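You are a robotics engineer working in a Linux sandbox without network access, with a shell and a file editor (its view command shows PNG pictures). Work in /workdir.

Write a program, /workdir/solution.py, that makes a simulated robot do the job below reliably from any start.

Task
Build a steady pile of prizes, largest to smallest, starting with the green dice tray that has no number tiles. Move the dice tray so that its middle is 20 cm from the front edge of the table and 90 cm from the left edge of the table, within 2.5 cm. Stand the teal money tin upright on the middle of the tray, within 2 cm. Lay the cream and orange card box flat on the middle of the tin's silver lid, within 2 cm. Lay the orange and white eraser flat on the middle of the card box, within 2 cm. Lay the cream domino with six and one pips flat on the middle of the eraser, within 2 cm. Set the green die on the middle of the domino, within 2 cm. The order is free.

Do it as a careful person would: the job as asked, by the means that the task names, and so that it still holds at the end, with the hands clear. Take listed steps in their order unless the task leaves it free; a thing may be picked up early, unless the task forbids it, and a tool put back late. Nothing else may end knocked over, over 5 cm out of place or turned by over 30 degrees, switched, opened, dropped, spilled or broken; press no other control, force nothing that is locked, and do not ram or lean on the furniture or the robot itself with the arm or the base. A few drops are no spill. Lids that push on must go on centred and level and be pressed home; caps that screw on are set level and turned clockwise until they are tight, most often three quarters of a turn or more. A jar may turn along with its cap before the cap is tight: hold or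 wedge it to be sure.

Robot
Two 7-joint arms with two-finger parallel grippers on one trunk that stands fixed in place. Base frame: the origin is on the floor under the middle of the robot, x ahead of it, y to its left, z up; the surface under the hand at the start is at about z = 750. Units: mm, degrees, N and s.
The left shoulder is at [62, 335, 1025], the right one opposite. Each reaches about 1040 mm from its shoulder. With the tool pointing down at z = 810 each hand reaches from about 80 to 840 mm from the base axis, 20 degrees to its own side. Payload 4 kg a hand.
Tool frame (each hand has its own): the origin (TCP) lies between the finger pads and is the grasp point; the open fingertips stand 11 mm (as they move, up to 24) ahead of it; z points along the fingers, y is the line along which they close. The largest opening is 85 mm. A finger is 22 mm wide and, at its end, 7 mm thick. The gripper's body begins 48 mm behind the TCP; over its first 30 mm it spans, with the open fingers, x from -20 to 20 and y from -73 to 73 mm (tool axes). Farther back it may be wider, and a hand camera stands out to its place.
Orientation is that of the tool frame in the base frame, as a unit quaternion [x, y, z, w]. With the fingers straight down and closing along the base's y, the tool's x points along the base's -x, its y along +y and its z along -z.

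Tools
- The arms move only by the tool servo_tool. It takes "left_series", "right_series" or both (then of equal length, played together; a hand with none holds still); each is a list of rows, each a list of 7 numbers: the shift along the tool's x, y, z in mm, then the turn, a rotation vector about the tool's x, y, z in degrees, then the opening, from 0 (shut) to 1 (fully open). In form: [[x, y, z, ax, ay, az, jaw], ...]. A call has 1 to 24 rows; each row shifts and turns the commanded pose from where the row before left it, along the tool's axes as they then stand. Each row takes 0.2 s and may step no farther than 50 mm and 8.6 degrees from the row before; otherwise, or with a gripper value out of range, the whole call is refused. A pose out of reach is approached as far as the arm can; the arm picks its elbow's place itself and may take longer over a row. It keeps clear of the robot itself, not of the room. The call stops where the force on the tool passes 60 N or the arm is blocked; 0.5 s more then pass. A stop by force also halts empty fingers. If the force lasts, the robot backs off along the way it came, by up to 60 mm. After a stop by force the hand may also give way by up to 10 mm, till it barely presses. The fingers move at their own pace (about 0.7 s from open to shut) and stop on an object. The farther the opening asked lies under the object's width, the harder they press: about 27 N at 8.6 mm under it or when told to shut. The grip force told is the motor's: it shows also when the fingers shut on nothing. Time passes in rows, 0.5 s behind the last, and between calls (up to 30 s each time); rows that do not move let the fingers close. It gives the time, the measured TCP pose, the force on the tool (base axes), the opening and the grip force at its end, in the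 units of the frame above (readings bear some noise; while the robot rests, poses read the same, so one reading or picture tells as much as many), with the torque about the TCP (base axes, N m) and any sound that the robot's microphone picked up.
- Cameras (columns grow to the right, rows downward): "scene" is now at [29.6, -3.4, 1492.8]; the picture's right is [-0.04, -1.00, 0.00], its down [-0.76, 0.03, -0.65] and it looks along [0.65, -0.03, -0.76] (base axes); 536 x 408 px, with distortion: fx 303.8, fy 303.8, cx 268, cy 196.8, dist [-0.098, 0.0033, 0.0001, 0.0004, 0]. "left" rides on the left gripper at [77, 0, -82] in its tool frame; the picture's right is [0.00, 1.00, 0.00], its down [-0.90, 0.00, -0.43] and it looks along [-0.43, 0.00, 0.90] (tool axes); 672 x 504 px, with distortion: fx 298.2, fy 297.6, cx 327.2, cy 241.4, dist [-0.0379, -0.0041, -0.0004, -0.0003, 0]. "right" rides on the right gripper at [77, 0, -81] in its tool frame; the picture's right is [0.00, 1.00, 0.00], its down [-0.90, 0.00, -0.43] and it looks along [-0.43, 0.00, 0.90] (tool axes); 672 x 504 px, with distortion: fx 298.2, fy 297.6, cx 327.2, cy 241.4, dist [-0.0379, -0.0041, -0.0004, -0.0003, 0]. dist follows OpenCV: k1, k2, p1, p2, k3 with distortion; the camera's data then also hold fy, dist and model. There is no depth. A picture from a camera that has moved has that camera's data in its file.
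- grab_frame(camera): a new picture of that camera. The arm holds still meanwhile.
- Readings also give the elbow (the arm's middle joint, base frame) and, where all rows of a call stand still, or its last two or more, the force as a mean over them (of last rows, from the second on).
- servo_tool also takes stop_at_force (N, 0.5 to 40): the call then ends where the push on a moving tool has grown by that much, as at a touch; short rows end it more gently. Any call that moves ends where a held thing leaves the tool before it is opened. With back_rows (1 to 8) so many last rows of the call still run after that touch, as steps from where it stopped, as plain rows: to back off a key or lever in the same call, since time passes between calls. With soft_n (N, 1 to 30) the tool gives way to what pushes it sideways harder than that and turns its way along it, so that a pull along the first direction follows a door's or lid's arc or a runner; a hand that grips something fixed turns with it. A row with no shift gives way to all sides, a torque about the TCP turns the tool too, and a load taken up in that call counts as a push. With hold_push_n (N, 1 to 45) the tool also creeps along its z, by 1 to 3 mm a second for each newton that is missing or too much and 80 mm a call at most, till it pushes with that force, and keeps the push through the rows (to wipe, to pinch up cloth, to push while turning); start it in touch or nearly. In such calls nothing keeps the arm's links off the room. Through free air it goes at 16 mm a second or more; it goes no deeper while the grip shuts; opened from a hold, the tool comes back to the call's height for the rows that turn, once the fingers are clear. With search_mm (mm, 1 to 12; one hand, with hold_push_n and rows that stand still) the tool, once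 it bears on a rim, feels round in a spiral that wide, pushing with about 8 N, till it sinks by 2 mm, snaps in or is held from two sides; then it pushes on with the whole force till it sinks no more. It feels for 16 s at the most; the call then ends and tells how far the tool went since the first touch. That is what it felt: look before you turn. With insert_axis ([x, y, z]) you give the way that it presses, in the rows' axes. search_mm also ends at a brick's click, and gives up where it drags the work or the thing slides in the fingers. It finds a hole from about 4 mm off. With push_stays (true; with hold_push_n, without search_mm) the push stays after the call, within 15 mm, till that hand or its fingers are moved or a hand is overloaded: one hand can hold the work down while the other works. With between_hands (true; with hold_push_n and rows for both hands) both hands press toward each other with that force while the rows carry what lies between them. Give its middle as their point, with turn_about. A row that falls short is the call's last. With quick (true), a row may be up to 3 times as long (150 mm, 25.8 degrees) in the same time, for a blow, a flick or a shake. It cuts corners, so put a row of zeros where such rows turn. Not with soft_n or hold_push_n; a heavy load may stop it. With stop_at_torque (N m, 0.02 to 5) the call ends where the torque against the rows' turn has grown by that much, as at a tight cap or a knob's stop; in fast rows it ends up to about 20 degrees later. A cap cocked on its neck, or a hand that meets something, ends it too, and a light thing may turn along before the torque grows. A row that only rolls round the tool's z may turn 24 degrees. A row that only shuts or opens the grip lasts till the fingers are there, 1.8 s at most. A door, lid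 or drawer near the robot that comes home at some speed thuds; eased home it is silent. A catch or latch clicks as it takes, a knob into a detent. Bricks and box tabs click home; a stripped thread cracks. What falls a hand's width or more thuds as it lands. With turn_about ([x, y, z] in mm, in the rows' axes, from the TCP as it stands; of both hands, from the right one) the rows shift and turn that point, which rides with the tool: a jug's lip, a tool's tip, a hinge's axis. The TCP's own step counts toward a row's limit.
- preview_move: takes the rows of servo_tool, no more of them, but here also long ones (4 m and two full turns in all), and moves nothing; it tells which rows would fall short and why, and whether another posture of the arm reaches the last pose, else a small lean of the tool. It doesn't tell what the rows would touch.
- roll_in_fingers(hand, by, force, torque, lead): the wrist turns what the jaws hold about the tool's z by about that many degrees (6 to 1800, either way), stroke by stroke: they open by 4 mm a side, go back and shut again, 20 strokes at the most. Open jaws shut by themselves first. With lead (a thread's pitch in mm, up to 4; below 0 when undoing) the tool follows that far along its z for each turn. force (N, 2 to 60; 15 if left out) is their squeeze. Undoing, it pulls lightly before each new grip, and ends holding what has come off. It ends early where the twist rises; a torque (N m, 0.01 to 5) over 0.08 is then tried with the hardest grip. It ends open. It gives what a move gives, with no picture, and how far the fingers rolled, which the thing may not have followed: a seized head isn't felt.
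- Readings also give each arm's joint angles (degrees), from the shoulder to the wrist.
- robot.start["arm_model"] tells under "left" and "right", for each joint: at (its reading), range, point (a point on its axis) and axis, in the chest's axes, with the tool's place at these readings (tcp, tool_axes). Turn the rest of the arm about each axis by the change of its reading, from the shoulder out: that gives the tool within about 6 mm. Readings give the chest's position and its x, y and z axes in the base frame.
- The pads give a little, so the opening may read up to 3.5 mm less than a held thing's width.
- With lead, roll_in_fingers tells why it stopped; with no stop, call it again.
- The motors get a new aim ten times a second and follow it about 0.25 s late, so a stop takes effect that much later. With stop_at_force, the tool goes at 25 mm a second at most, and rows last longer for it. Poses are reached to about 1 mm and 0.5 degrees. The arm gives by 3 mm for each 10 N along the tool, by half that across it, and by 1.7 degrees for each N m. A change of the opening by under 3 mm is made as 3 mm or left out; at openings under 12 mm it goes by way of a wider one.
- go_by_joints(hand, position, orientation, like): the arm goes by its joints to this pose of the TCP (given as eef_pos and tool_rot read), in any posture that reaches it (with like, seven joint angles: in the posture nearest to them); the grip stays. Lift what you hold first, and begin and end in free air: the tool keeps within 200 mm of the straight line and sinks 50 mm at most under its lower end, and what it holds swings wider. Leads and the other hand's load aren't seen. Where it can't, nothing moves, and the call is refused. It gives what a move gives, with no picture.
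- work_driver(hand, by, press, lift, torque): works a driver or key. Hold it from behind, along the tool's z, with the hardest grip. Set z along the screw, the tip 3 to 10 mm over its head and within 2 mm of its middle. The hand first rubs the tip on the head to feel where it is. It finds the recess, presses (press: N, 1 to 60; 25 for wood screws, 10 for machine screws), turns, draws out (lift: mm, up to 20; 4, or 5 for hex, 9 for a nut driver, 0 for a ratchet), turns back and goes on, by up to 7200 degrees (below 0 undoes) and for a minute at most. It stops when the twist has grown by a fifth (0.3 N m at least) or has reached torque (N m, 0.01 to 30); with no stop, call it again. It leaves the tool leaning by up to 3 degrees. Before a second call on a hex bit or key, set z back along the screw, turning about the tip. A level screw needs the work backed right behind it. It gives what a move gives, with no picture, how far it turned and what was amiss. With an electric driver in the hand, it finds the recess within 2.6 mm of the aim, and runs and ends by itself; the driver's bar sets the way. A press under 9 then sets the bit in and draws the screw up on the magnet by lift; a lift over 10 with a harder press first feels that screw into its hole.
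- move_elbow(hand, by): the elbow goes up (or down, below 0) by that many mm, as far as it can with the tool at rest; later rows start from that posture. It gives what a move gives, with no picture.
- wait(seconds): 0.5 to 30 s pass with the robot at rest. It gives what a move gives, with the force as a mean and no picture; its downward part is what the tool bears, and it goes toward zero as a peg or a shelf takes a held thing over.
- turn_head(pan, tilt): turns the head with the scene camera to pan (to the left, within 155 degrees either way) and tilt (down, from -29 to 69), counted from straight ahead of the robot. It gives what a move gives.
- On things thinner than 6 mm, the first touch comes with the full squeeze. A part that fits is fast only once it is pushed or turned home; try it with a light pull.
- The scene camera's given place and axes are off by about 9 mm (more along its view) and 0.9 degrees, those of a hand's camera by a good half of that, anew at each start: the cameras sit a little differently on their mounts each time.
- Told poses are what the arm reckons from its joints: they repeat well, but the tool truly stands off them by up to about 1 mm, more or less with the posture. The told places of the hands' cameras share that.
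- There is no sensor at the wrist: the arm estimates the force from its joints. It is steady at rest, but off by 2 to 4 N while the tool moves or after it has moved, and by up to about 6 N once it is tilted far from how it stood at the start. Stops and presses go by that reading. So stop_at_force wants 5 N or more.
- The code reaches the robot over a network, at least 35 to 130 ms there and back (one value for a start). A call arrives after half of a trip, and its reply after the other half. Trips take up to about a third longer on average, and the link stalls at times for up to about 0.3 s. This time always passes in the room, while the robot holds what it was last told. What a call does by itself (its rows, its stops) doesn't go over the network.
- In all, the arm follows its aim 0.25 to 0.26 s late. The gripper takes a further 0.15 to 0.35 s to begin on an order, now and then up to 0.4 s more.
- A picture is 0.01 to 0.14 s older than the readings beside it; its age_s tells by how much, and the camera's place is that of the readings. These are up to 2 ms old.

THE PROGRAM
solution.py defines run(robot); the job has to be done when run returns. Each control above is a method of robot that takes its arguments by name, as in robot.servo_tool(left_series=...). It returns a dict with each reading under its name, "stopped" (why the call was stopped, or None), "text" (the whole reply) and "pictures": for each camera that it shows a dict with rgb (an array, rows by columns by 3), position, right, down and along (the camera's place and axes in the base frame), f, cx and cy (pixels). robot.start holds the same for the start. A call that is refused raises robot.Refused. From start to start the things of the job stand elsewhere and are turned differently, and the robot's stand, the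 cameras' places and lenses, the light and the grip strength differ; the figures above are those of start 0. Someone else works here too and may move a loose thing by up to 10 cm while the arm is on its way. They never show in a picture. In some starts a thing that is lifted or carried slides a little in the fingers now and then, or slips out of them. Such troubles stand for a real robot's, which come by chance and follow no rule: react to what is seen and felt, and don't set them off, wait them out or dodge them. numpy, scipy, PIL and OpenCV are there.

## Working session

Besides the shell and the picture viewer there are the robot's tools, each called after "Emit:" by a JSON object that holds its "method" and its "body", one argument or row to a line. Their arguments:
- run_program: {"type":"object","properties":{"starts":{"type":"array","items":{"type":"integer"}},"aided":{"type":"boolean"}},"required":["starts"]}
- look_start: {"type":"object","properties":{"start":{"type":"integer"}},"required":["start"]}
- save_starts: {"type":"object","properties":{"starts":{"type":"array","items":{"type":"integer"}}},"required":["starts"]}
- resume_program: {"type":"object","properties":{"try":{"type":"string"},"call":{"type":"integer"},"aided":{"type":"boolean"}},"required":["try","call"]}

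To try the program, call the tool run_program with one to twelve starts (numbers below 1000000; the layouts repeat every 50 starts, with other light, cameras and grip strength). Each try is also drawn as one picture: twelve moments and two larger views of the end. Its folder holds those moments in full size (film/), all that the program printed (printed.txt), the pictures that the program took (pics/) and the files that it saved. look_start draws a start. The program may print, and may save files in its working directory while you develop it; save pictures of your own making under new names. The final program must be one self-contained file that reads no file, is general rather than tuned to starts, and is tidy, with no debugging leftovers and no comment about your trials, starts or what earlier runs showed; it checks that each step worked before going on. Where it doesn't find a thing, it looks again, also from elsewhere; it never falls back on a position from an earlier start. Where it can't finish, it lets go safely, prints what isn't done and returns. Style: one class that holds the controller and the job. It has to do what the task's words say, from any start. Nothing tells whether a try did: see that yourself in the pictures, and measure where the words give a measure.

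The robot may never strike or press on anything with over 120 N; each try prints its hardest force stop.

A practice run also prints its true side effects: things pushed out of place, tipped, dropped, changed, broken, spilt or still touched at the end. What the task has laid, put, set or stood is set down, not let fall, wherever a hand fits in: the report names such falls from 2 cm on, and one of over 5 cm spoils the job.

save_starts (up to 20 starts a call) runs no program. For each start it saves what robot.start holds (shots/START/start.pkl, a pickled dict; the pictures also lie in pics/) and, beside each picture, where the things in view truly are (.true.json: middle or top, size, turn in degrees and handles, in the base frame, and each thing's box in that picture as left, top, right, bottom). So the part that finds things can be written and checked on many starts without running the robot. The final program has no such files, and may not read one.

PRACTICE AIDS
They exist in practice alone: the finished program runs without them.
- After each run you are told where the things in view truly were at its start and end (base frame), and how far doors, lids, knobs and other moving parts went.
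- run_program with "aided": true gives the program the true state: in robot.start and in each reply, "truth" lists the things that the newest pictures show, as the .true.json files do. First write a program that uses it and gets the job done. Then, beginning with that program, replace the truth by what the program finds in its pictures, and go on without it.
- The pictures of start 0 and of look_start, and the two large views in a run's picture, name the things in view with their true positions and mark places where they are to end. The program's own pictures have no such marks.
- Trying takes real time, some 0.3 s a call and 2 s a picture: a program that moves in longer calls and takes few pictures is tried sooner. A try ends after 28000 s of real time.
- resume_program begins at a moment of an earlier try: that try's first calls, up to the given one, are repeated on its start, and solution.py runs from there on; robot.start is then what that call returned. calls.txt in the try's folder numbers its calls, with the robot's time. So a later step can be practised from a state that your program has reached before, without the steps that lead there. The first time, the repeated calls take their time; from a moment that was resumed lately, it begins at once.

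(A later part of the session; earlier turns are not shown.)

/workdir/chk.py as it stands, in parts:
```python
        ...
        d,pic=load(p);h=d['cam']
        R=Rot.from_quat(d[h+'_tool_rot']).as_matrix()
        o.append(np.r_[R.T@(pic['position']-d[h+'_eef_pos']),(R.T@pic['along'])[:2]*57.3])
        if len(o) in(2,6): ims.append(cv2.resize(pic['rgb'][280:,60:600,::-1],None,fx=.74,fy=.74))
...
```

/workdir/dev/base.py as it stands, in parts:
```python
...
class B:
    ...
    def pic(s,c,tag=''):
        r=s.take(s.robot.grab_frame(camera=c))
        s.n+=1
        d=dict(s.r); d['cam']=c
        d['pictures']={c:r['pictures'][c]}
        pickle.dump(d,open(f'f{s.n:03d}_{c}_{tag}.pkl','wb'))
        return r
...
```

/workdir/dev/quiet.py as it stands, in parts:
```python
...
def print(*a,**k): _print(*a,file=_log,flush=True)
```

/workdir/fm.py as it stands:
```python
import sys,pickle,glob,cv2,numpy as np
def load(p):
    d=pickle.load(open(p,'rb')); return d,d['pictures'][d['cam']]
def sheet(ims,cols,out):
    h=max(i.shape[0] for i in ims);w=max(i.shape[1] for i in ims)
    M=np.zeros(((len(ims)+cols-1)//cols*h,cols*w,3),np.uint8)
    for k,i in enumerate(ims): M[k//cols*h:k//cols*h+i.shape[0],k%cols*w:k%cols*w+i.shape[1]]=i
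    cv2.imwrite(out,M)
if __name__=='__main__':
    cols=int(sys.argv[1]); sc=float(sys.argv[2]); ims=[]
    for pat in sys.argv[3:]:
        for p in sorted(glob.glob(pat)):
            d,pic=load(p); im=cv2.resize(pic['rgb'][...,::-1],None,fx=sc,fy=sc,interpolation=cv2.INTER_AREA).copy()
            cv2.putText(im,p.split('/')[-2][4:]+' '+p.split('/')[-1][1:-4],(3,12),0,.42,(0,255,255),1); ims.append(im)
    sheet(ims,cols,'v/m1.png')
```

View /workdir/v/m1.png

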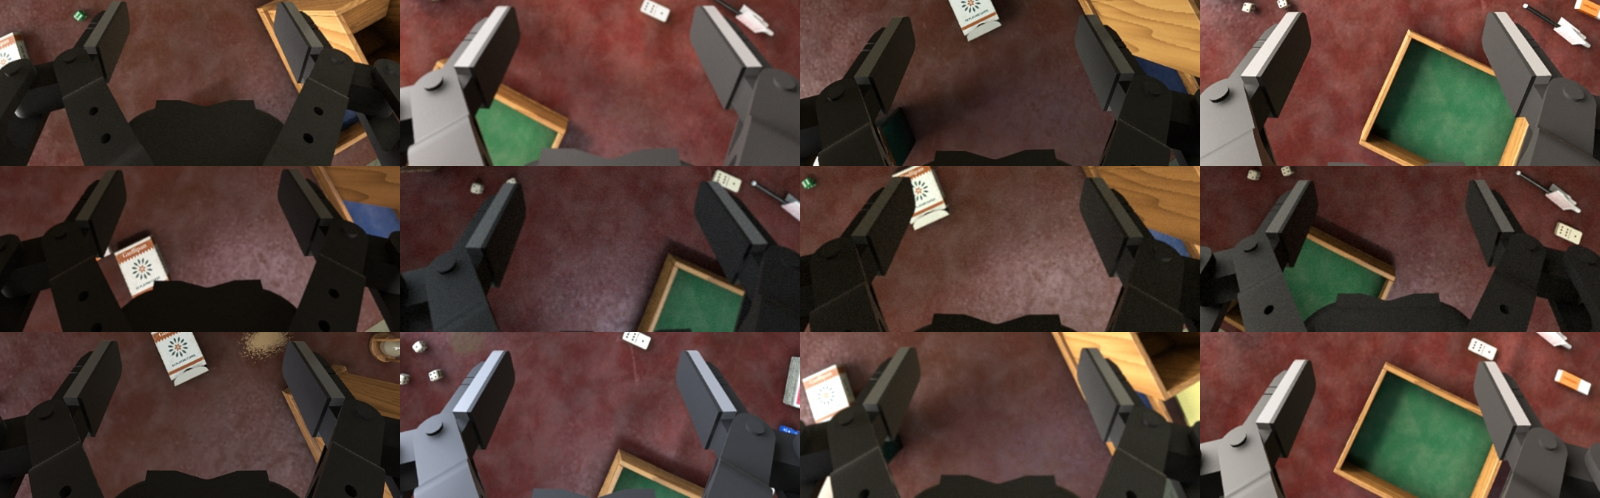

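```bash
cd /workdir; cat > dev/vis0.py <<'E'
import glob,pickle,numpy as np,cv2,itertools,time
from scipy.spatial.transform import Rotation as Rot
from scipy.optimize import least_squares
class View:
    def __init__(s,pic,mount=np.zeros(6)):
        s.K=np.array([[pic['f'],0,pic['cx']],[0,pic.get('fy',pic['f']),pic['cy']],[0,0,1]])
        s.dist=np.array(pic.get('dist',np.zeros(5)),float)
        s.rgb=cv2.undistort(pic['rgb'],s.K,s.dist)
        s.R0=Rot.from_matrix(np.c_[pic['right'],pic['down'],pic['along']]).as_matrix(); s.p0=np.array(pic['position'],float)
        s.set(mount)
    def set(s,m):
        s.p=s.p0+s.R0@m[:3]; s.R=s.R0@Rot.from_rotvec(m[3:],degrees=True).as_matrix()
    def project(s,P):
        c=(np.asarray(P)-s.p)@s.R@s.K.T
        return c[...,:2]/np.maximum(c[...,2:],1e-6)
    def rays(s,uv):
        uv=np.asarray(uv,float)
        d=np.concatenate([uv,np.ones_like(uv[...,:1])],-1)@np.linalg.inv(s.K).T@s.R.T
        return d/np.linalg.norm(d,axis=-1,keepdims=True)
    def hit(s,uv,z):
        d=s.rays(uv); return s.p+d*((z-s.p[2])/d[...,2:])
def load(p,m=np.zeros(6)):
    d=pickle.load(open(p,'rb')); v=View(d['pictures'][d['cam']],m); v.d=d; v.path=p
    v.T={t['name']:t for t in d.get('truth',[]) if 'centre' in t or t['name']=='table front'}
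    return v
def hand_mask(shape):
    m=np.full(shape[:2],255,np.uint8)
    cv2.fillPoly(m,[np.array([(0,365),(90,350),(150,275),(235,275),(235,430),(400,430),(400,275),(490,275),(560,350),(672,365),(672,504),(0,504)])],0)
    return m
def calibrate(views):
    sift=cv2.SIFT_create(3000,contrastThreshold=0.012); F=[]
    for v in views:
        g=np.sqrt(cv2.cvtColor(v.rgb,cv2.COLOR_RGB2GRAY)/255.)
        k,d=sift.detectAndCompute((g*255).astype(np.uint8),hand_mask(g.shape))
        F.append((np.array([q.pt for q in k])-0.25,d))
    pairs=[]
    def miss(a,b,ua,ub):
        ra,rb=a.rays(ua),b.rays(ub); base=b.p-a.p
        na,nb=np.cross(base,rb),np.cross(base,ra)
        return np.einsum('ij,ij->i',ra,na)/np.sqrt((na**2).sum(1)+(nb**2).sum(1))*a.K[0,0]
    for i,j in itertools.combinations(range(len(views)),2):
        M=[m for m,n in cv2.BFMatcher().knnMatch(F[i][1],F[j][1],k=2) if m.distance<0.8*n.distance]
        if not M: continue
        ua=F[i][0][[m.queryIdx for m in M]]; ub=F[j][0][[m.trainIdx for m in M]]
        ok=np.abs(miss(views[i],views[j],ua,ub))<12
        pairs.append((views[i],views[j],ua[ok],ub[ok]))
    def res(m):
        for v in views: v.set(m)
        return np.concatenate([miss(*p) for p in pairs]+[m/[15,15,15,2,2,2]])
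    m=np.zeros(6)
    for sc in (3,1,.4):
        r=least_squares(res,m,loss='cauchy',f_scale=sc); m=r.x
    e=res(m); return m,(np.abs(e)<1).sum(),len(e),np.median(np.abs(e))
E
cat > cal.py <<'E'
import sys; sys.path.insert(0,'dev')
from vis0 import *
np.set_printoptions(suppress=True,precision=1,linewidth=200)
out={}
for run in sorted(glob.glob('runs/00[568]_*')):
    for h in('left','right'):
        V=[load(p) for p in sorted(glob.glob(f'{run}/f*_{h}_survey.pkl'))]
        m,n,N,med=calibrate(V)
        errs=[]
        for p in glob.glob(f'{run}/f*_{h}_*_pre.pkl')[:1]:
            v0=load(p); v=load(p,m)
        out[run,h]=m
        print(run[5:],h[0],m[:3],np.round(m[3:],2).tolist(),n,N,round(med,2))
pickle.dump(out,open('mounts.pkl','wb'))
E
time python3 cal.py
```

```text
005_start0 l [-0.7 -8.1 -0.5] [-0.47, 0.51, -0.11] 130 158 0.23
005_start0 r [13.1  0.3 29.9] [2.19, 0.01, 1.14] 89 141 0.41
006_start1 l [ 1.1  0.2 -0.1] [-0.2, 0.29, -0.23] 389 423 0.09
006_start1 r [ 4.6  0.3 -5.6] [-0.11, 0.45, -0.64] 153 227 0.27
006_start2 l [ 5.3 -3.4 -1.7] [-0.07, -0.18, -0.21] 93 129 0.34
006_start2 r [ -7.9 -25.4  -3.3] [-0.68, -0.16, -0.26] 38 78 1.06
006_start3 l [ 4.9  1.7 -0.6] [0.3, 0.15, -0.79] 196 227 0.17
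006_start3 r [-3.3 -1.8 11.5] [0.49, 0.65, 0.22] 37 64 0.79
006_start4 l [ 0.5 -0.1 -1.6] [-0.28, -0.46, -0.22] 200 231 0.12
006_start4 r [-5.5  3.3 -2.7] [-0.01, -0.11, 0.33] 136 230 0.35
006_start5 l [9.6 2.4 2.1] [-0.24, -0.41, 0.14] 92 131 0.39
006_start5 r [  0.4   3.9 -22.6] [-1.03, 0.47, 0.34] 73 157 1.19
006_start6 l [3.4 4.7 0.6] [0.49, 0.16, -0.45] 126 148 0.2
006_start6 r [-9.5 -9.7 -8.9] [0.5, 1.02, -0.13] 52 95 0.65
006_start7 l [-3.9  5.6 11.8] [-0.13, -0.51, 0.03] 120 155 0.22
006_start7 r [  5.6 -15.9  17. ] [1.42, 0.14, 0.55] 60 97 0.56
006_start8 l [ 4.1 -0.5 -0.2] [0.38, -0.11, 0.2] 94 127 0.29
006_start8 r [ -3.2  22.8 -11. ] [0.54, -0.65, -0.49] 59 94 0.36
008_start10 l [0.5 6.9 9.3] [0.12, -1.03, 0.25] 106 132 0.24
008_start10 r [-2.5  6.2 -6.1] [0.62, -0.08, -0.16] 55 86 0.23
008_start11 l [ 0.3  2.8 10.9] [-0.06, 0.18, -0.08] 226 265 0.14
008_start11 r [0.8 2.4 0.8] [-0.25, 0.49, 0.55] 132 181 0.17
008_start12 l [-6.7 -3.7  9.5] [0.01, -0.04, 0.25] 40 81 1.01
008_start12 r [ -6.2  18.2 -15.2] [0.99, 0.51, 0.1] 78 131 0.39
008_start13 l [ 4.1  2.3 -6.4] [0.18, 0.35, 0.18] 77 115 0.54
008_start13 r [-1.7  6.9  1. ] [0.05, 0.06, -0.17] 53 88 0.33
008_start14 l [ 1.  -1.9  5.2] [0.04, 0.15, -0.04] 133 168 0.18
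008_start14 r [-2.5  2.8  5.7] [0.16, 0.16, -0.14] 167 222 0.17
008_start15 l [ 2.9 -9.6  5.6] [-0.18, -0.36, -0.52] 150 174 0.16
008_start15 r [ 1.3  1.6 -2.2] [-0.29, -0.47, -0.08] 58 100 0.52
008_start16 l [ 6.8 10.5  4. ] [-0.03, 0.17, -0.15] 72 114 0.53
008_start16 r [  6.6 -10.2  -4.2] [0.48, 0.72, 1.06] 79 143 0.44
008_start17 l [ 1.   6.  -0.7] [-0.12, 0.13, -0.18] 113 133 0.23
008_start17 r [  3.5 -33.5   7.3] [3.1, 0.41, 1.01] 48 105 1.4
008_start18 l [-1.   2.6  2.8] [0.25, -0.1, 0.08] 188 210 0.15
008_start18 r [2.9 5.9 6.8] [-0.61, -0.33, -0.23] 174 241 0.15
008_start19 l [ 2.3 -2.4 -7.1] [-0.0, 0.25, -0.08] 116 141 0.23
008_start19 r [-8.1  9.   0.4] [-0.52, 0.14, -0.96] 67 111 0.52
008_start20 l [ 5.1 -1.5 -2.8] [0.12, -0.84, 0.22] 120 156 0.32
008_start20 r [ 2.1  0.  -4.7] [0.07, -0.21, -0.48] 107 181 0.59
008_start9 l [-1.2 -1.5 -0.7] [-0.29, 0.03, -0.72] 110 128 0.18
008_start9 r [ 0.5 -0.7  3.7] [-0.04, 1.02, 0.33] 66 97 0.3
real	0m15.050s
user	0m20.070s
sys	0m1.416s
```

```bash
cd /workdir; cat > fing.py <<'E'
import sys; sys.path.insert(0,'dev')
from vis0 import *
from fm import sheet
def edge_mean(V):
    E=[]
    for v in V:
        g=cv2.GaussianBlur(np.log(v.rgb.astype(np.float32)+12),(0,0),1.)
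        gx=cv2.Sobel(g,cv2.CV_32F,1,0)/8; gy=cv2.Sobel(g,cv2.CV_32F,0,1)/8
        E.append(np.sqrt((gx**2+gy**2).sum(2)))
    return np.median(E,0)
if __name__=='__main__':
    ims=[]
    for run,h in [('runs/008_start11','left'),('runs/008_start10','right'),('runs/008_start12','left')]:
        V=[load(p) for p in sorted(glob.glob(f'{run}/f*_{h}_survey.pkl'))]
        e=edge_mean(V); v=V[1]; d=v.d; R=Rot.from_quat(d[h+'_tool_rot']).as_matrix()
        for im in (cv2.cvtColor(np.uint8(np.clip(e*1500,0,255)),cv2.COLOR_GRAY2BGR),np.uint8(255*(v.rgb[...,::-1]/255)**.5)):
            im=cv2.resize(im[270:470,90:250],None,fx=3,fy=3,interpolation=cv2.INTER_CUBIC)
            for y in(42.5,49.5):
                for x in(11,-11):
                    for z in(11,-26.5):
                        for sy in(1,-1):
                            u=(v.project(R@[x,sy*y,z]+d[h+'_eef_pos'])-[90,270]+.5)*3
                            cv2.circle(im,tuple(int(a) for a in u),3,(0,255,0),-1)
            ims.append(im)
    sheet(ims[0::2]+ims[1::2],3,'v/m1.png')
E
python3 fing.py
```

```text
(no output)
```

View /workdir/v/m1.png

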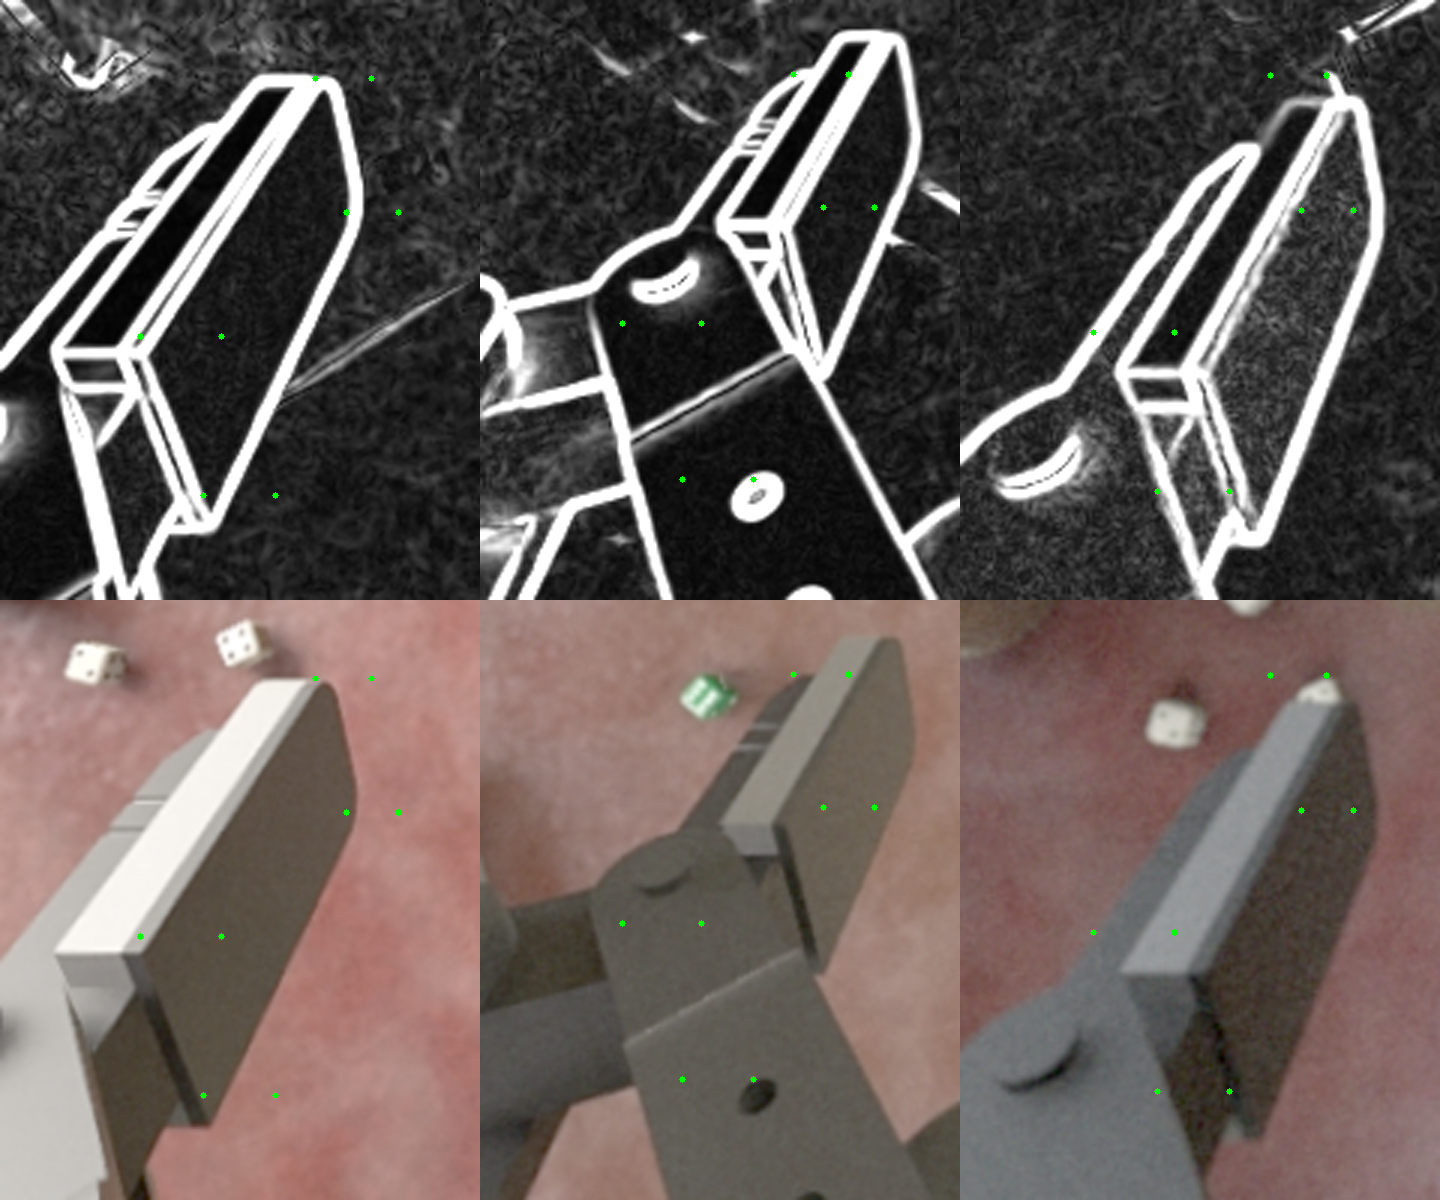

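```bash
cd /workdir; cat >> dev/vis0.py <<'E'
def plan_view(v,img,origin,shape,mm,z=750.):
    A=np.array([[0,-mm,origin[0]],[-mm,0,origin[1]],[0,0,z]])-np.outer(v.p,[0,0,1])
    H=v.K@v.R.T@A
    return cv2.warpPerspective(img,H,shape[::-1],flags=cv2.INTER_LINEAR|cv2.WARP_INVERSE_MAP)
def calib2(views,verbose=False):
    m=np.zeros(6); mm=2.; O=np.array([1200.,1100.]); shape=(550,1100); r=16
    for reach in (12,5):
        maps=[]
        for v in views:
            v.set(m)
            g=np.log(v.rgb.astype(np.float32)+12)
            hm=hand_mask(g.shape); hm[:2]=hm[-2:]=0; hm[:,:2]=hm[:,-2:]=0
            g=plan_view(v,cv2.GaussianBlur(g,(0,0),.7),O,shape,mm); ok=plan_view(v,hm,O,shape,mm)>250
            g=np.dstack([g[...,0],2*(g[...,0]-g[...,1])])
            g=np.clip(cv2.GaussianBlur(g,(0,0),1.)-cv2.GaussianBlur(g,(0,0),5),-.1,.1)
            maps.append((g,cv2.erode(ok.astype(np.uint8),np.ones((2*r+9,2*r+9)),borderValue=0)>0))
        pairs=[]
        for i,j in itertools.combinations(range(len(views)),2):
            (a,oa),(b,ob)=maps[i],maps[j]; ua=[];ub=[]
            for y in range(40,shape[0]-40,r):
                for x in range(40,shape[1]-40,r):
                    if not(oa[y,x] and ob[y,x]): continue
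                    s=cv2.matchTemplate(b[y-r-reach:y+r+reach+1,x-r-reach:x+r+reach+1],a[y-r:y+r+1,x-r:x+r+1],cv2.TM_CCOEFF_NORMED)
                    py,px=np.unravel_index(s.argmax(),s.shape)
                    if s[py,px]<.5 or min(py,px)==0 or max(py,px)==2*reach: continue
                    d=[py-reach+.5*(s[py-1,px]-s[py+1,px])/(s[py-1,px]+s[py+1,px]-2*s[py,px]),px-reach+.5*(s[py,px-1]-s[py,px+1])/(s[py,px-1]+s[py,px+1]-2*s[py,px])]
                    P=np.r_[O-mm*np.array([y,x]),750]
                    ua.append(views[i].project(P)); ub.append(views[j].project(P-np.r_[d,0]*mm))
            if ua: pairs.append((views[i],views[j],np.array(ua),np.array(ub)))
        def res(m):
            for v in views: v.set(m)
            return np.concatenate([(a.hit(ua,750)-b.hit(ub,750))[:,:2].ravel() for a,b,ua,ub in pairs]+[m/[5,5,5,.5,.5,.5]])
        for sc in (4,1): m=least_squares(res,m,loss='cauchy',f_scale=sc).x
    e=res(m); return m,(np.abs(e)<1.5).sum()//2,len(e)//2,np.median(np.abs(e))
E
cat > cal.py <<'E'
import sys; sys.path.insert(0,'dev')
from vis0 import *
from fing import edge_mean
from scipy.optimize import minimize
from scipy.ndimage import map_coordinates
np.set_printoptions(suppress=True,precision=1,linewidth=200)
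def fingers(V,h):
    e=edge_mean(V); e=np.minimum(e,0.08)
    v=V[0]; a=np.radians(25.5)
    C=np.array([77,0,-81.5]); R=np.array([[0,-np.cos(a),-np.sin(a)],[1,0,0],[0,-np.sin(a),np.cos(a)]])
    Rt=np.mean([Rot.from_quat(v.d[h+'_tool_rot']).as_matrix().T@v.R0 for v in V],0)
    R=Rot.from_matrix(Rt).as_matrix()
    segs=[((-11,42.6,6),(-11,42.6,-25)),((11,49.5,10),(11,49.5,-26)),((11,44,11),(11,49,11)),((11,44.5,-26.5),(11,49,-26.5)),((8,42.6,11),(-8,42.6,11))]
    P=[np.linspace(a,b,14) for a,b in segs]; P=np.concatenate(P); P=np.r_[P,P*[1,-1,1]]
    def score(m,e):
        c=(P-C-R@m[:3])@R@Rot.from_rotvec(m[3:],degrees=True).as_matrix()@v.K.T
        return map_coordinates(e,[c[:,1]/c[:,2],c[:,0]/c[:,2]],order=1).mean()
    eb=cv2.GaussianBlur(e,(0,0),1.5)
    G=np.array(list(itertools.product(*[np.arange(-14,14.1,1.)]*3)))
    c=(P[None]-C-(G@R.T)[:,None])@R@v.K.T
    s=map_coordinates(eb,[c[...,1]/c[...,2],c[...,0]/c[...,2]],order=1,mode='nearest').mean(1)
    m=np.r_[G[s.argmax()],0,0,0]
    e=cv2.GaussianBlur(edge_mean(V)**.5,(0,0),.7)
    r=minimize(lambda x:-score(np.r_[x[:3],0,0,x[3]],e),m[[0,1,2,5]],method='Nelder-Mead',options=dict(initial_simplex=m[[0,1,2,5]]+np.r_[np.zeros((1,4)),np.eye(4)*.5]))
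    return np.r_[r.x[:3],0,0,r.x[3]],-r.fun
out={};D=[]
for run in sorted(glob.glob('runs/00[568]_*')):
    for h in('left','right'):
        V=[load(p) for p in sorted(glob.glob(f'{run}/f*_{h}_survey.pkl'))]
        m,n,N,med=calib2(V)
        f,sc=fingers(V,h)
        out[run,h]=m,f
        eq=m[:3]+np.cross(np.radians([m[3],m[4],0]),[0,25,100]); D.append(eq-f[:3])
        if '006' in run: print(run[5:],h[0],m[:3],np.round(m[3:],2).tolist(),n,N,round(med,2),'| fingers',f[:3],round(f[5],2),round(sc,2),'diff',eq-f[:3])
print(np.mean(D,0),np.std(D,0),np.abs(D-np.mean(D,0)).max(0))
pickle.dump(out,open('mounts.pkl','wb'))
E
time python3 cal.py
```

```text
006_start1 l [ 1.5  0.8 -0.3] [-0.18, 0.27, -0.22] 151 170 0.29 | fingers [ 1.7 -0.8 -0.6] 0.05 0.41 diff [0.2 2.  0.2]
006_start1 r [ 6.3 -1.4 -3.9] [-0.19, 0.38, -0.56] 149 164 0.27 | fingers [ 6.4 -2.7 -4.3] -0.26 0.44 diff [0.6 1.6 0.3]
006_start2 l [ 3.3 -0.3 -1.8] [0.28, 0.08, -0.14] 162 175 0.3 | fingers [ 1.9 -3.7  0.6] -0.14 0.42 diff [ 1.6  2.8 -2.3]
006_start2 r [-0.4 -2.4  3.4] [-0.24, -0.57, 0.15] 181 187 0.19 | fingers [-2.5 -1.   2.9] -0.15 0.44 diff [ 1.1 -1.   0.4]
006_start3 l [4.8 2.3 0.9] [0.48, 0.16, -0.79] 146 164 0.41 | fingers [4.3 0.5 1.8] -0.68 0.42 diff [ 0.8  1.  -0.7]
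006_start3 r [1.3 5.5 8.6] [-0.06, -0.06, 0.0] 114 126 0.27 | fingers [0.2 5.1 8. ] 0.0 0.44 diff [1.  0.5 0.6]
006_start4 l [ 2.  -0.4 -4. ] [-0.34, -0.55, -0.19] 134 160 0.39 | fingers [-0.5  1.2 -3.2] -0.38 0.46 diff [ 1.5 -1.  -1. ]
006_start4 r [-4.9  3.  -1.2] [-0.03, -0.16, 0.35] 191 200 0.22 | fingers [-5.4  4.1 -1.7] 0.36 0.42 diff [ 0.2 -1.   0.5]
006_start5 l [11.1  1.2  1.4] [-0.49, -0.5, 0.18] 169 189 0.33 | fingers [8.8 1.2 1.3] -0.14 0.45 diff [ 1.4  0.8 -0.2]
006_start5 r [-0.7  5.9  1.3] [0.36, 0.12, -0.46] 148 169 0.44 | fingers [-1.2  3.1  0.8] -0.49 0.4 diff [0.7 2.2 0.7]
006_start6 l [ 2.4  5.7 -0.8] [0.46, 0.25, -0.42] 156 174 0.2 | fingers [ 2.3  4.  -0.6] -0.35 0.43 diff [0.6 0.8 0. ]
006_start6 r [ -0.1  -6.2 -19.3] [0.14, 0.34, 0.13] 193 203 0.42 | fingers [  0.9  -5.6 -12.6] 0.39 0.43 diff [-0.4 -0.9 -6.6]
006_start7 l [-2.8  6.5 10.6] [-0.14, -0.58, 0.07] 142 150 0.31 | fingers [-6.   4.3 10.9] -0.25 0.43 diff [ 2.1  2.5 -0.4]
006_start7 r [1.5 1.3 8. ] [-0.33, -0.01, 0.08] 170 173 0.26 | fingers [0.7 1.5 6.6] -0.02 0.41 diff [0.8 0.4 1.2]
006_start8 l [ 4.5  1.3 -0.2] [0.52, -0.13, 0.2] 133 145 0.46 | fingers [ 2.4 -1.   2.2] -0.88 0.41 diff [ 1.9  1.3 -2.1]
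006_start8 r [ 2.3 -6.8 -2.3] [0.23, -0.59, 0.04] 167 174 0.42 | fingers [ 0.2 -7.3  0.4] -0.4 0.42 diff [ 1.1  0.1 -2.6]
[ 0.9  0.4 -0.3] [0.7 1.  1.5] [1.7 2.4 6.2]
real	0m26.880s
user	0m27.339s
sys	0m1.828s
```

```bash
cd /workdir; cat > dev/data.py <<'E'
import sys; sys.path.insert(0,'dev')
from vis0 import *
np.set_printoptions(suppress=True,precision=2,linewidth=200)
MOUNT=pickle.load(open('mounts.pkl','rb'))
RUNS=sorted(glob.glob('runs/00[568]_*'),key=lambda r:int(r.split('start')[1]))
def views(run,pat):
    out=[]
    for p in sorted(glob.glob(f'{run}/f*{pat}.pkl')):
        h=p.split('/')[-1].split('_')[1]
        if h!='scene': out.append(load(p,MOUNT[run,h][0]))
    return out
E
cat > col.py <<'E'
from dev.data import *
from fm import sheet
ims=[]
for run in RUNS:
    for h in('left','right'):
        V=views(run,h+'_survey'); v=V[2]
        ims.append(cv2.resize(v.rgb[:330,:,::-1],None,fx=.39,fy=.39,interpolation=cv2.INTER_AREA))
sheet(ims,6,'v/m1.png')
E
python3 col.py
```

```text
(no output)
```

View /workdir/v/m1.png

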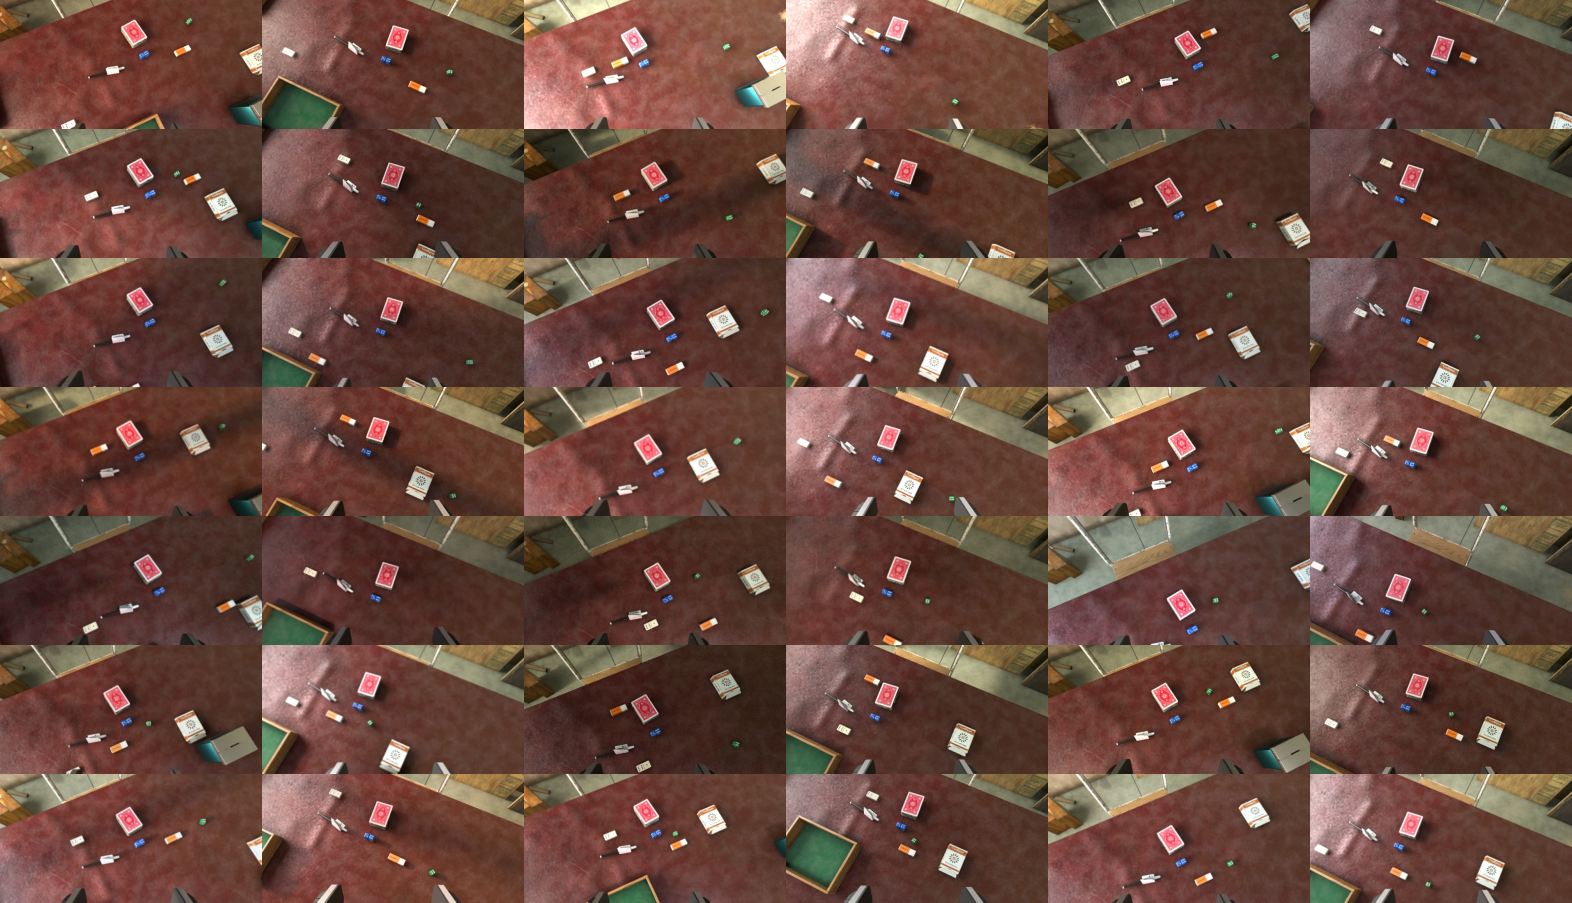

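```bash
cd /workdir; cat > tops.py <<'E'
from dev.data import *
from fm import sheet
ims=[]
for run in [RUNS[i] for i in (0,1,4,12,15)]:
    for name,tag,z,half in [('dice tray','_tray',788,140),('money tin','_tin',840,80),('card box','card box_pre',770,70),('eraser','eraser_pre',762,40),('domino','domino_pre',758,32),('green die','green die_pre',766,16),('domino','domino_done',886,64)]:
        v=views(run,tag)[0]; c=np.array(v.T[name]['centre'][:2]); mm=2*half/220
        im=plan_view(v,v.rgb,c+half,(220,220),mm,z)[...,::-1].copy(); im[110,::8]=(255,0,255); im[::8,110]=(255,0,255); ims.append(im)
sheet(ims,7,'v/m1.png')
E
python3 tops.py
```

```text
(no output)
```

View /workdir/v/m1.png

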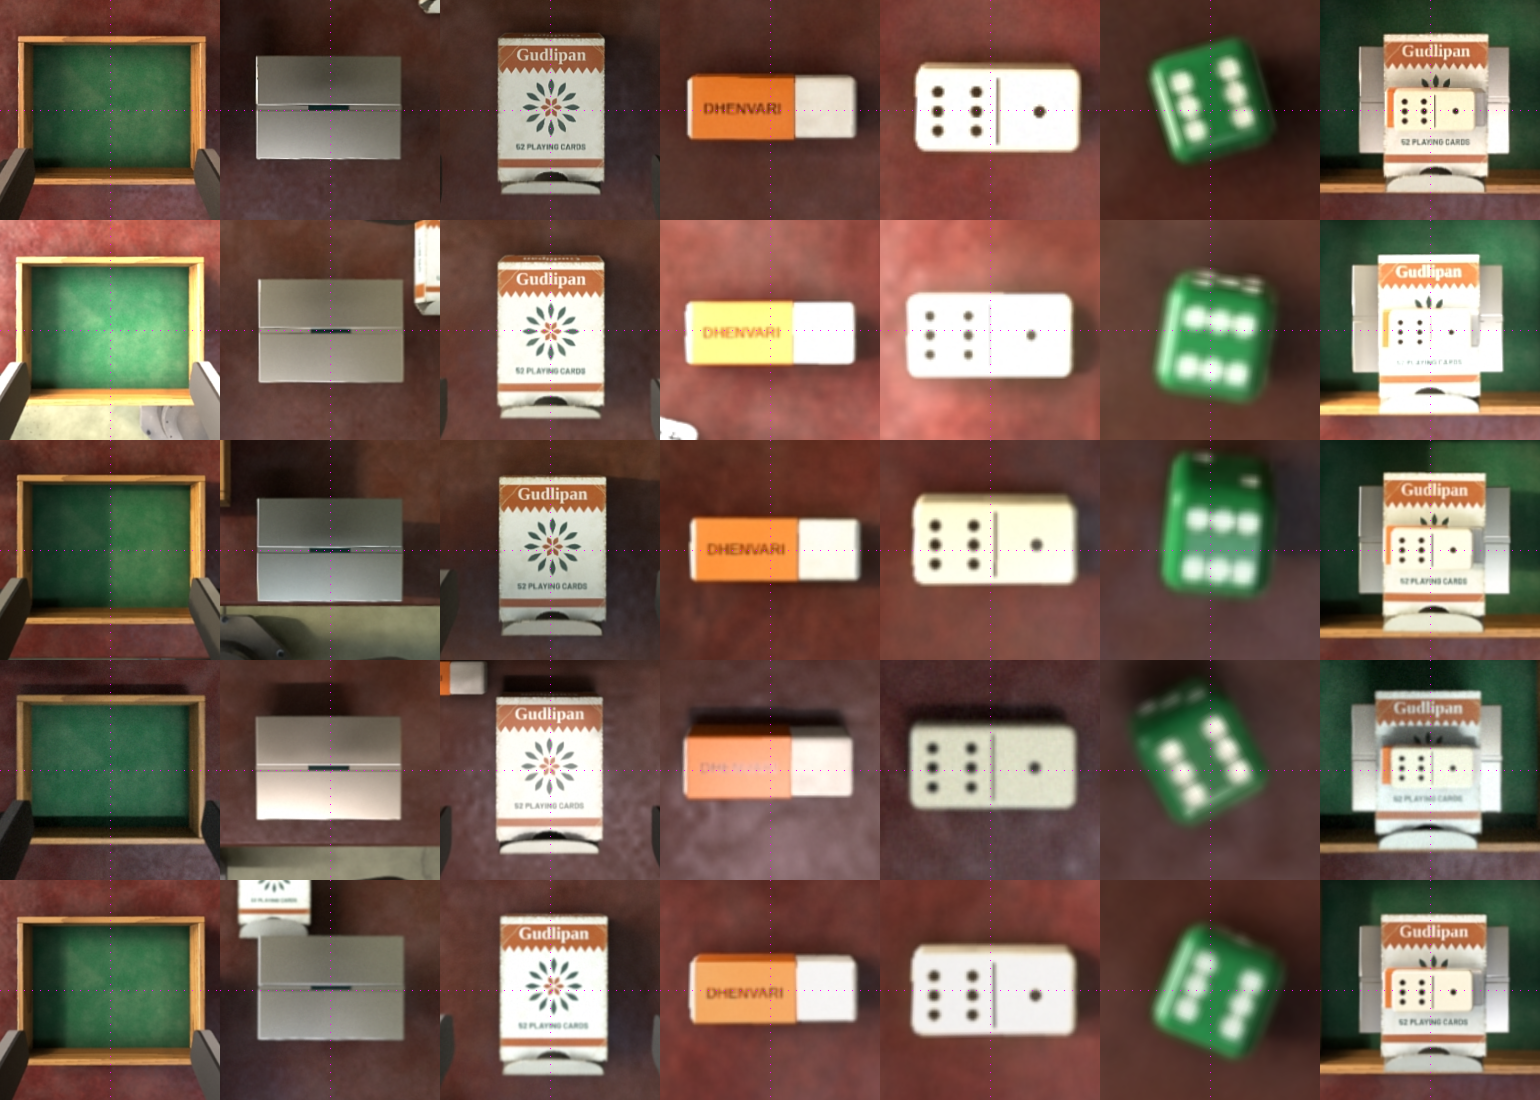

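```bash
cd /workdir; ls; ls dev; ls runs; wc -l dev/*.py; cat dev/base.py; cat dev/quiet.py
```

```text
cal.py
chk.py
col.py
dev
fing.py
fm.py
mont.py
mounts.pkl
pics
runs
shots
slips.py
solution.py
start0
tab.py
tops.py
v
aided.py
base.py
data.py
exp1.py
quiet.py
vis0.py
002_start1
004_start0
005_start0
006_start1
006_start2
006_start3
006_start4
006_start5
006_start6
006_start7
006_start8
007_start2
007_start3
007_start6
008_start10
008_start11
008_start12
008_start13
008_start14
008_start15
008_start16
008_start17
008_start18
008_start19
008_start20
008_start9
   83 dev/aided.py
   70 dev/base.py
   11 dev/data.py
   13 dev/exp1.py
    3 dev/quiet.py
   87 dev/vis0.py
  267 total
import numpy as np, cv2, pickle
from scipy.spatial.transform import Rotation as Rot

def tool_rot(yaw=0., tilt=0., roll=0.):
    """camera on the far side; yaw about z; tilt forward"""
    base = np.array([[1.,0,0],[0,-1,0],[0,0,-1]])
    return Rot.from_euler('z',yaw,degrees=True).as_matrix() @ Rot.from_euler('y',-tilt,degrees=True).as_matrix() @ base @ Rot.from_euler('z',roll,degrees=True).as_matrix()
SIDE={'left':1,'right':-1}
def tip(w): return 11+57.15*(np.sqrt(1-((w/2-5.5)/57.15)**2)-0.762)
def wrap(a,p): return (a+p/2)%p-p/2
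class B:
    def __init__(s, robot):
        s.robot=robot; s.r=dict(robot.start); s.jaw={h:min(1.,s.r[h+'_finger_gap']/85) for h in SIDE}; s.n=0; s.T={}
        s.take(robot.start)
    def take(s,r):
        s.r.update(r)
        for t in r.get('truth',[]):
            if 'centre' in t or t['name']=='table front': s.T[t['name']]=t
        if r.get('stopped'): print('   STOPPED',r['stopped'])
        for k in r:
            if 'reach' in k or 'sound' in k or 'heard' in k or 'short' in k: print('   NOTE',k,r[k])
        return r
    def pose(s,h):
        return np.array(s.r[h+'_eef_pos'],float), Rot.from_quat(s.r[h+'_tool_rot']).as_matrix()
    def rows(s,h,p,R,step=40,turn=8):
        p0,R0=s.pose(h); p=np.array(p,float)
        rv=Rot.from_matrix(R0.T@R).as_rotvec()
        n=int(max(1,np.ceil(1.5*np.linalg.norm(p-p0)/step),np.ceil(1.5*np.degrees(np.linalg.norm(rv))/turn)))
        u=np.linspace(0,1,n+1); u=u*u*(3-2*u)
        out=[]
        for a,b in zip(u[:-1],u[1:]):
            Rk=R0@Rot.from_rotvec(rv*a).as_matrix()
            out.append([*(Rk.T@(p-p0)*(b-a)),*np.degrees(rv*(b-a)),s.jaw[h]])
        return [[float(v) for v in r] for r in out]
    def report(s,h,what,p,R):
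        p1,R1=s.pose(h)
        print(h,what,np.round(p,1),'err',np.round(p1-p,1),round(np.degrees(Rot.from_matrix(R1.T@R).magnitude()),2),'q',np.round(s.r[h+'_joint angles']).astype(int),'F',s.r[h+'_force'],'gap',s.r[h+'_finger_gap'],'t',s.r['clock'])
    def move(s,h,p,R,step=45,turn=8,**kw):
        rows=s.rows(h,p,R,step,turn)
        for i in range(0,len(rows),24):
            r=s.take(s.robot.servo_tool(**{h+'_series':rows[i:i+24]},**kw))
            if r['stopped']: break
        s.report(h,'move',p,R)
        return r
    def go(s,h,p,yaw,tilt):
        R=tool_rot(yaw,tilt); m=-SIDE[h]
        w=np.array(p)-309*R[:,2]-[62,335*SIDE[h],1025]
        az=np.degrees(np.arctan2(w[1],w[0]))
        like=[m*az-22,35,-28,80,12,70-tilt,m*wrap(yaw-az,360)-8]
        try:
            s.take(s.robot.go_by_joints(hand=h,position=[float(v) for v in p],orientation=[float(v) for v in Rot.from_matrix(R).as_quat()],like=[float(v) for v in like]))
        except s.robot.Refused as e:
            print('REFUSED',e); return s.move(h,p,R)
        s.report(h,'go',p,R)
    def grip(s,h,w):
        s.jaw[h]=j=float(np.clip(w/85,0,1))
        r=s.take(s.robot.servo_tool(**{h+'_series':[[0,0,0,0,0,0,j]]}))
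        print(h,'grip',w,r[h+'_finger_gap'],r[h+'_gripper_force'],r[h+'_force'],r['clock'])
        return r
    def pic(s,c,tag=''):
        r=s.take(s.robot.grab_frame(camera=c))
        s.n+=1
        d=dict(s.r); d['cam']=c
        d['pictures']={c:r['pictures'][c]}
        pickle.dump(d,open(f'f{s.n:03d}_{c}_{tag}.pkl','wb'))
        return r
    def show(s,*names):
        for n in names:
            t=s.T.get(n)
            if t: print('    truth',n,t['centre'],t.get('yaw'),t.get('tilt'))
_log=open('log.txt','w')
_print=print
def print(*a,**k): _print(*a,file=_log,flush=True)
```

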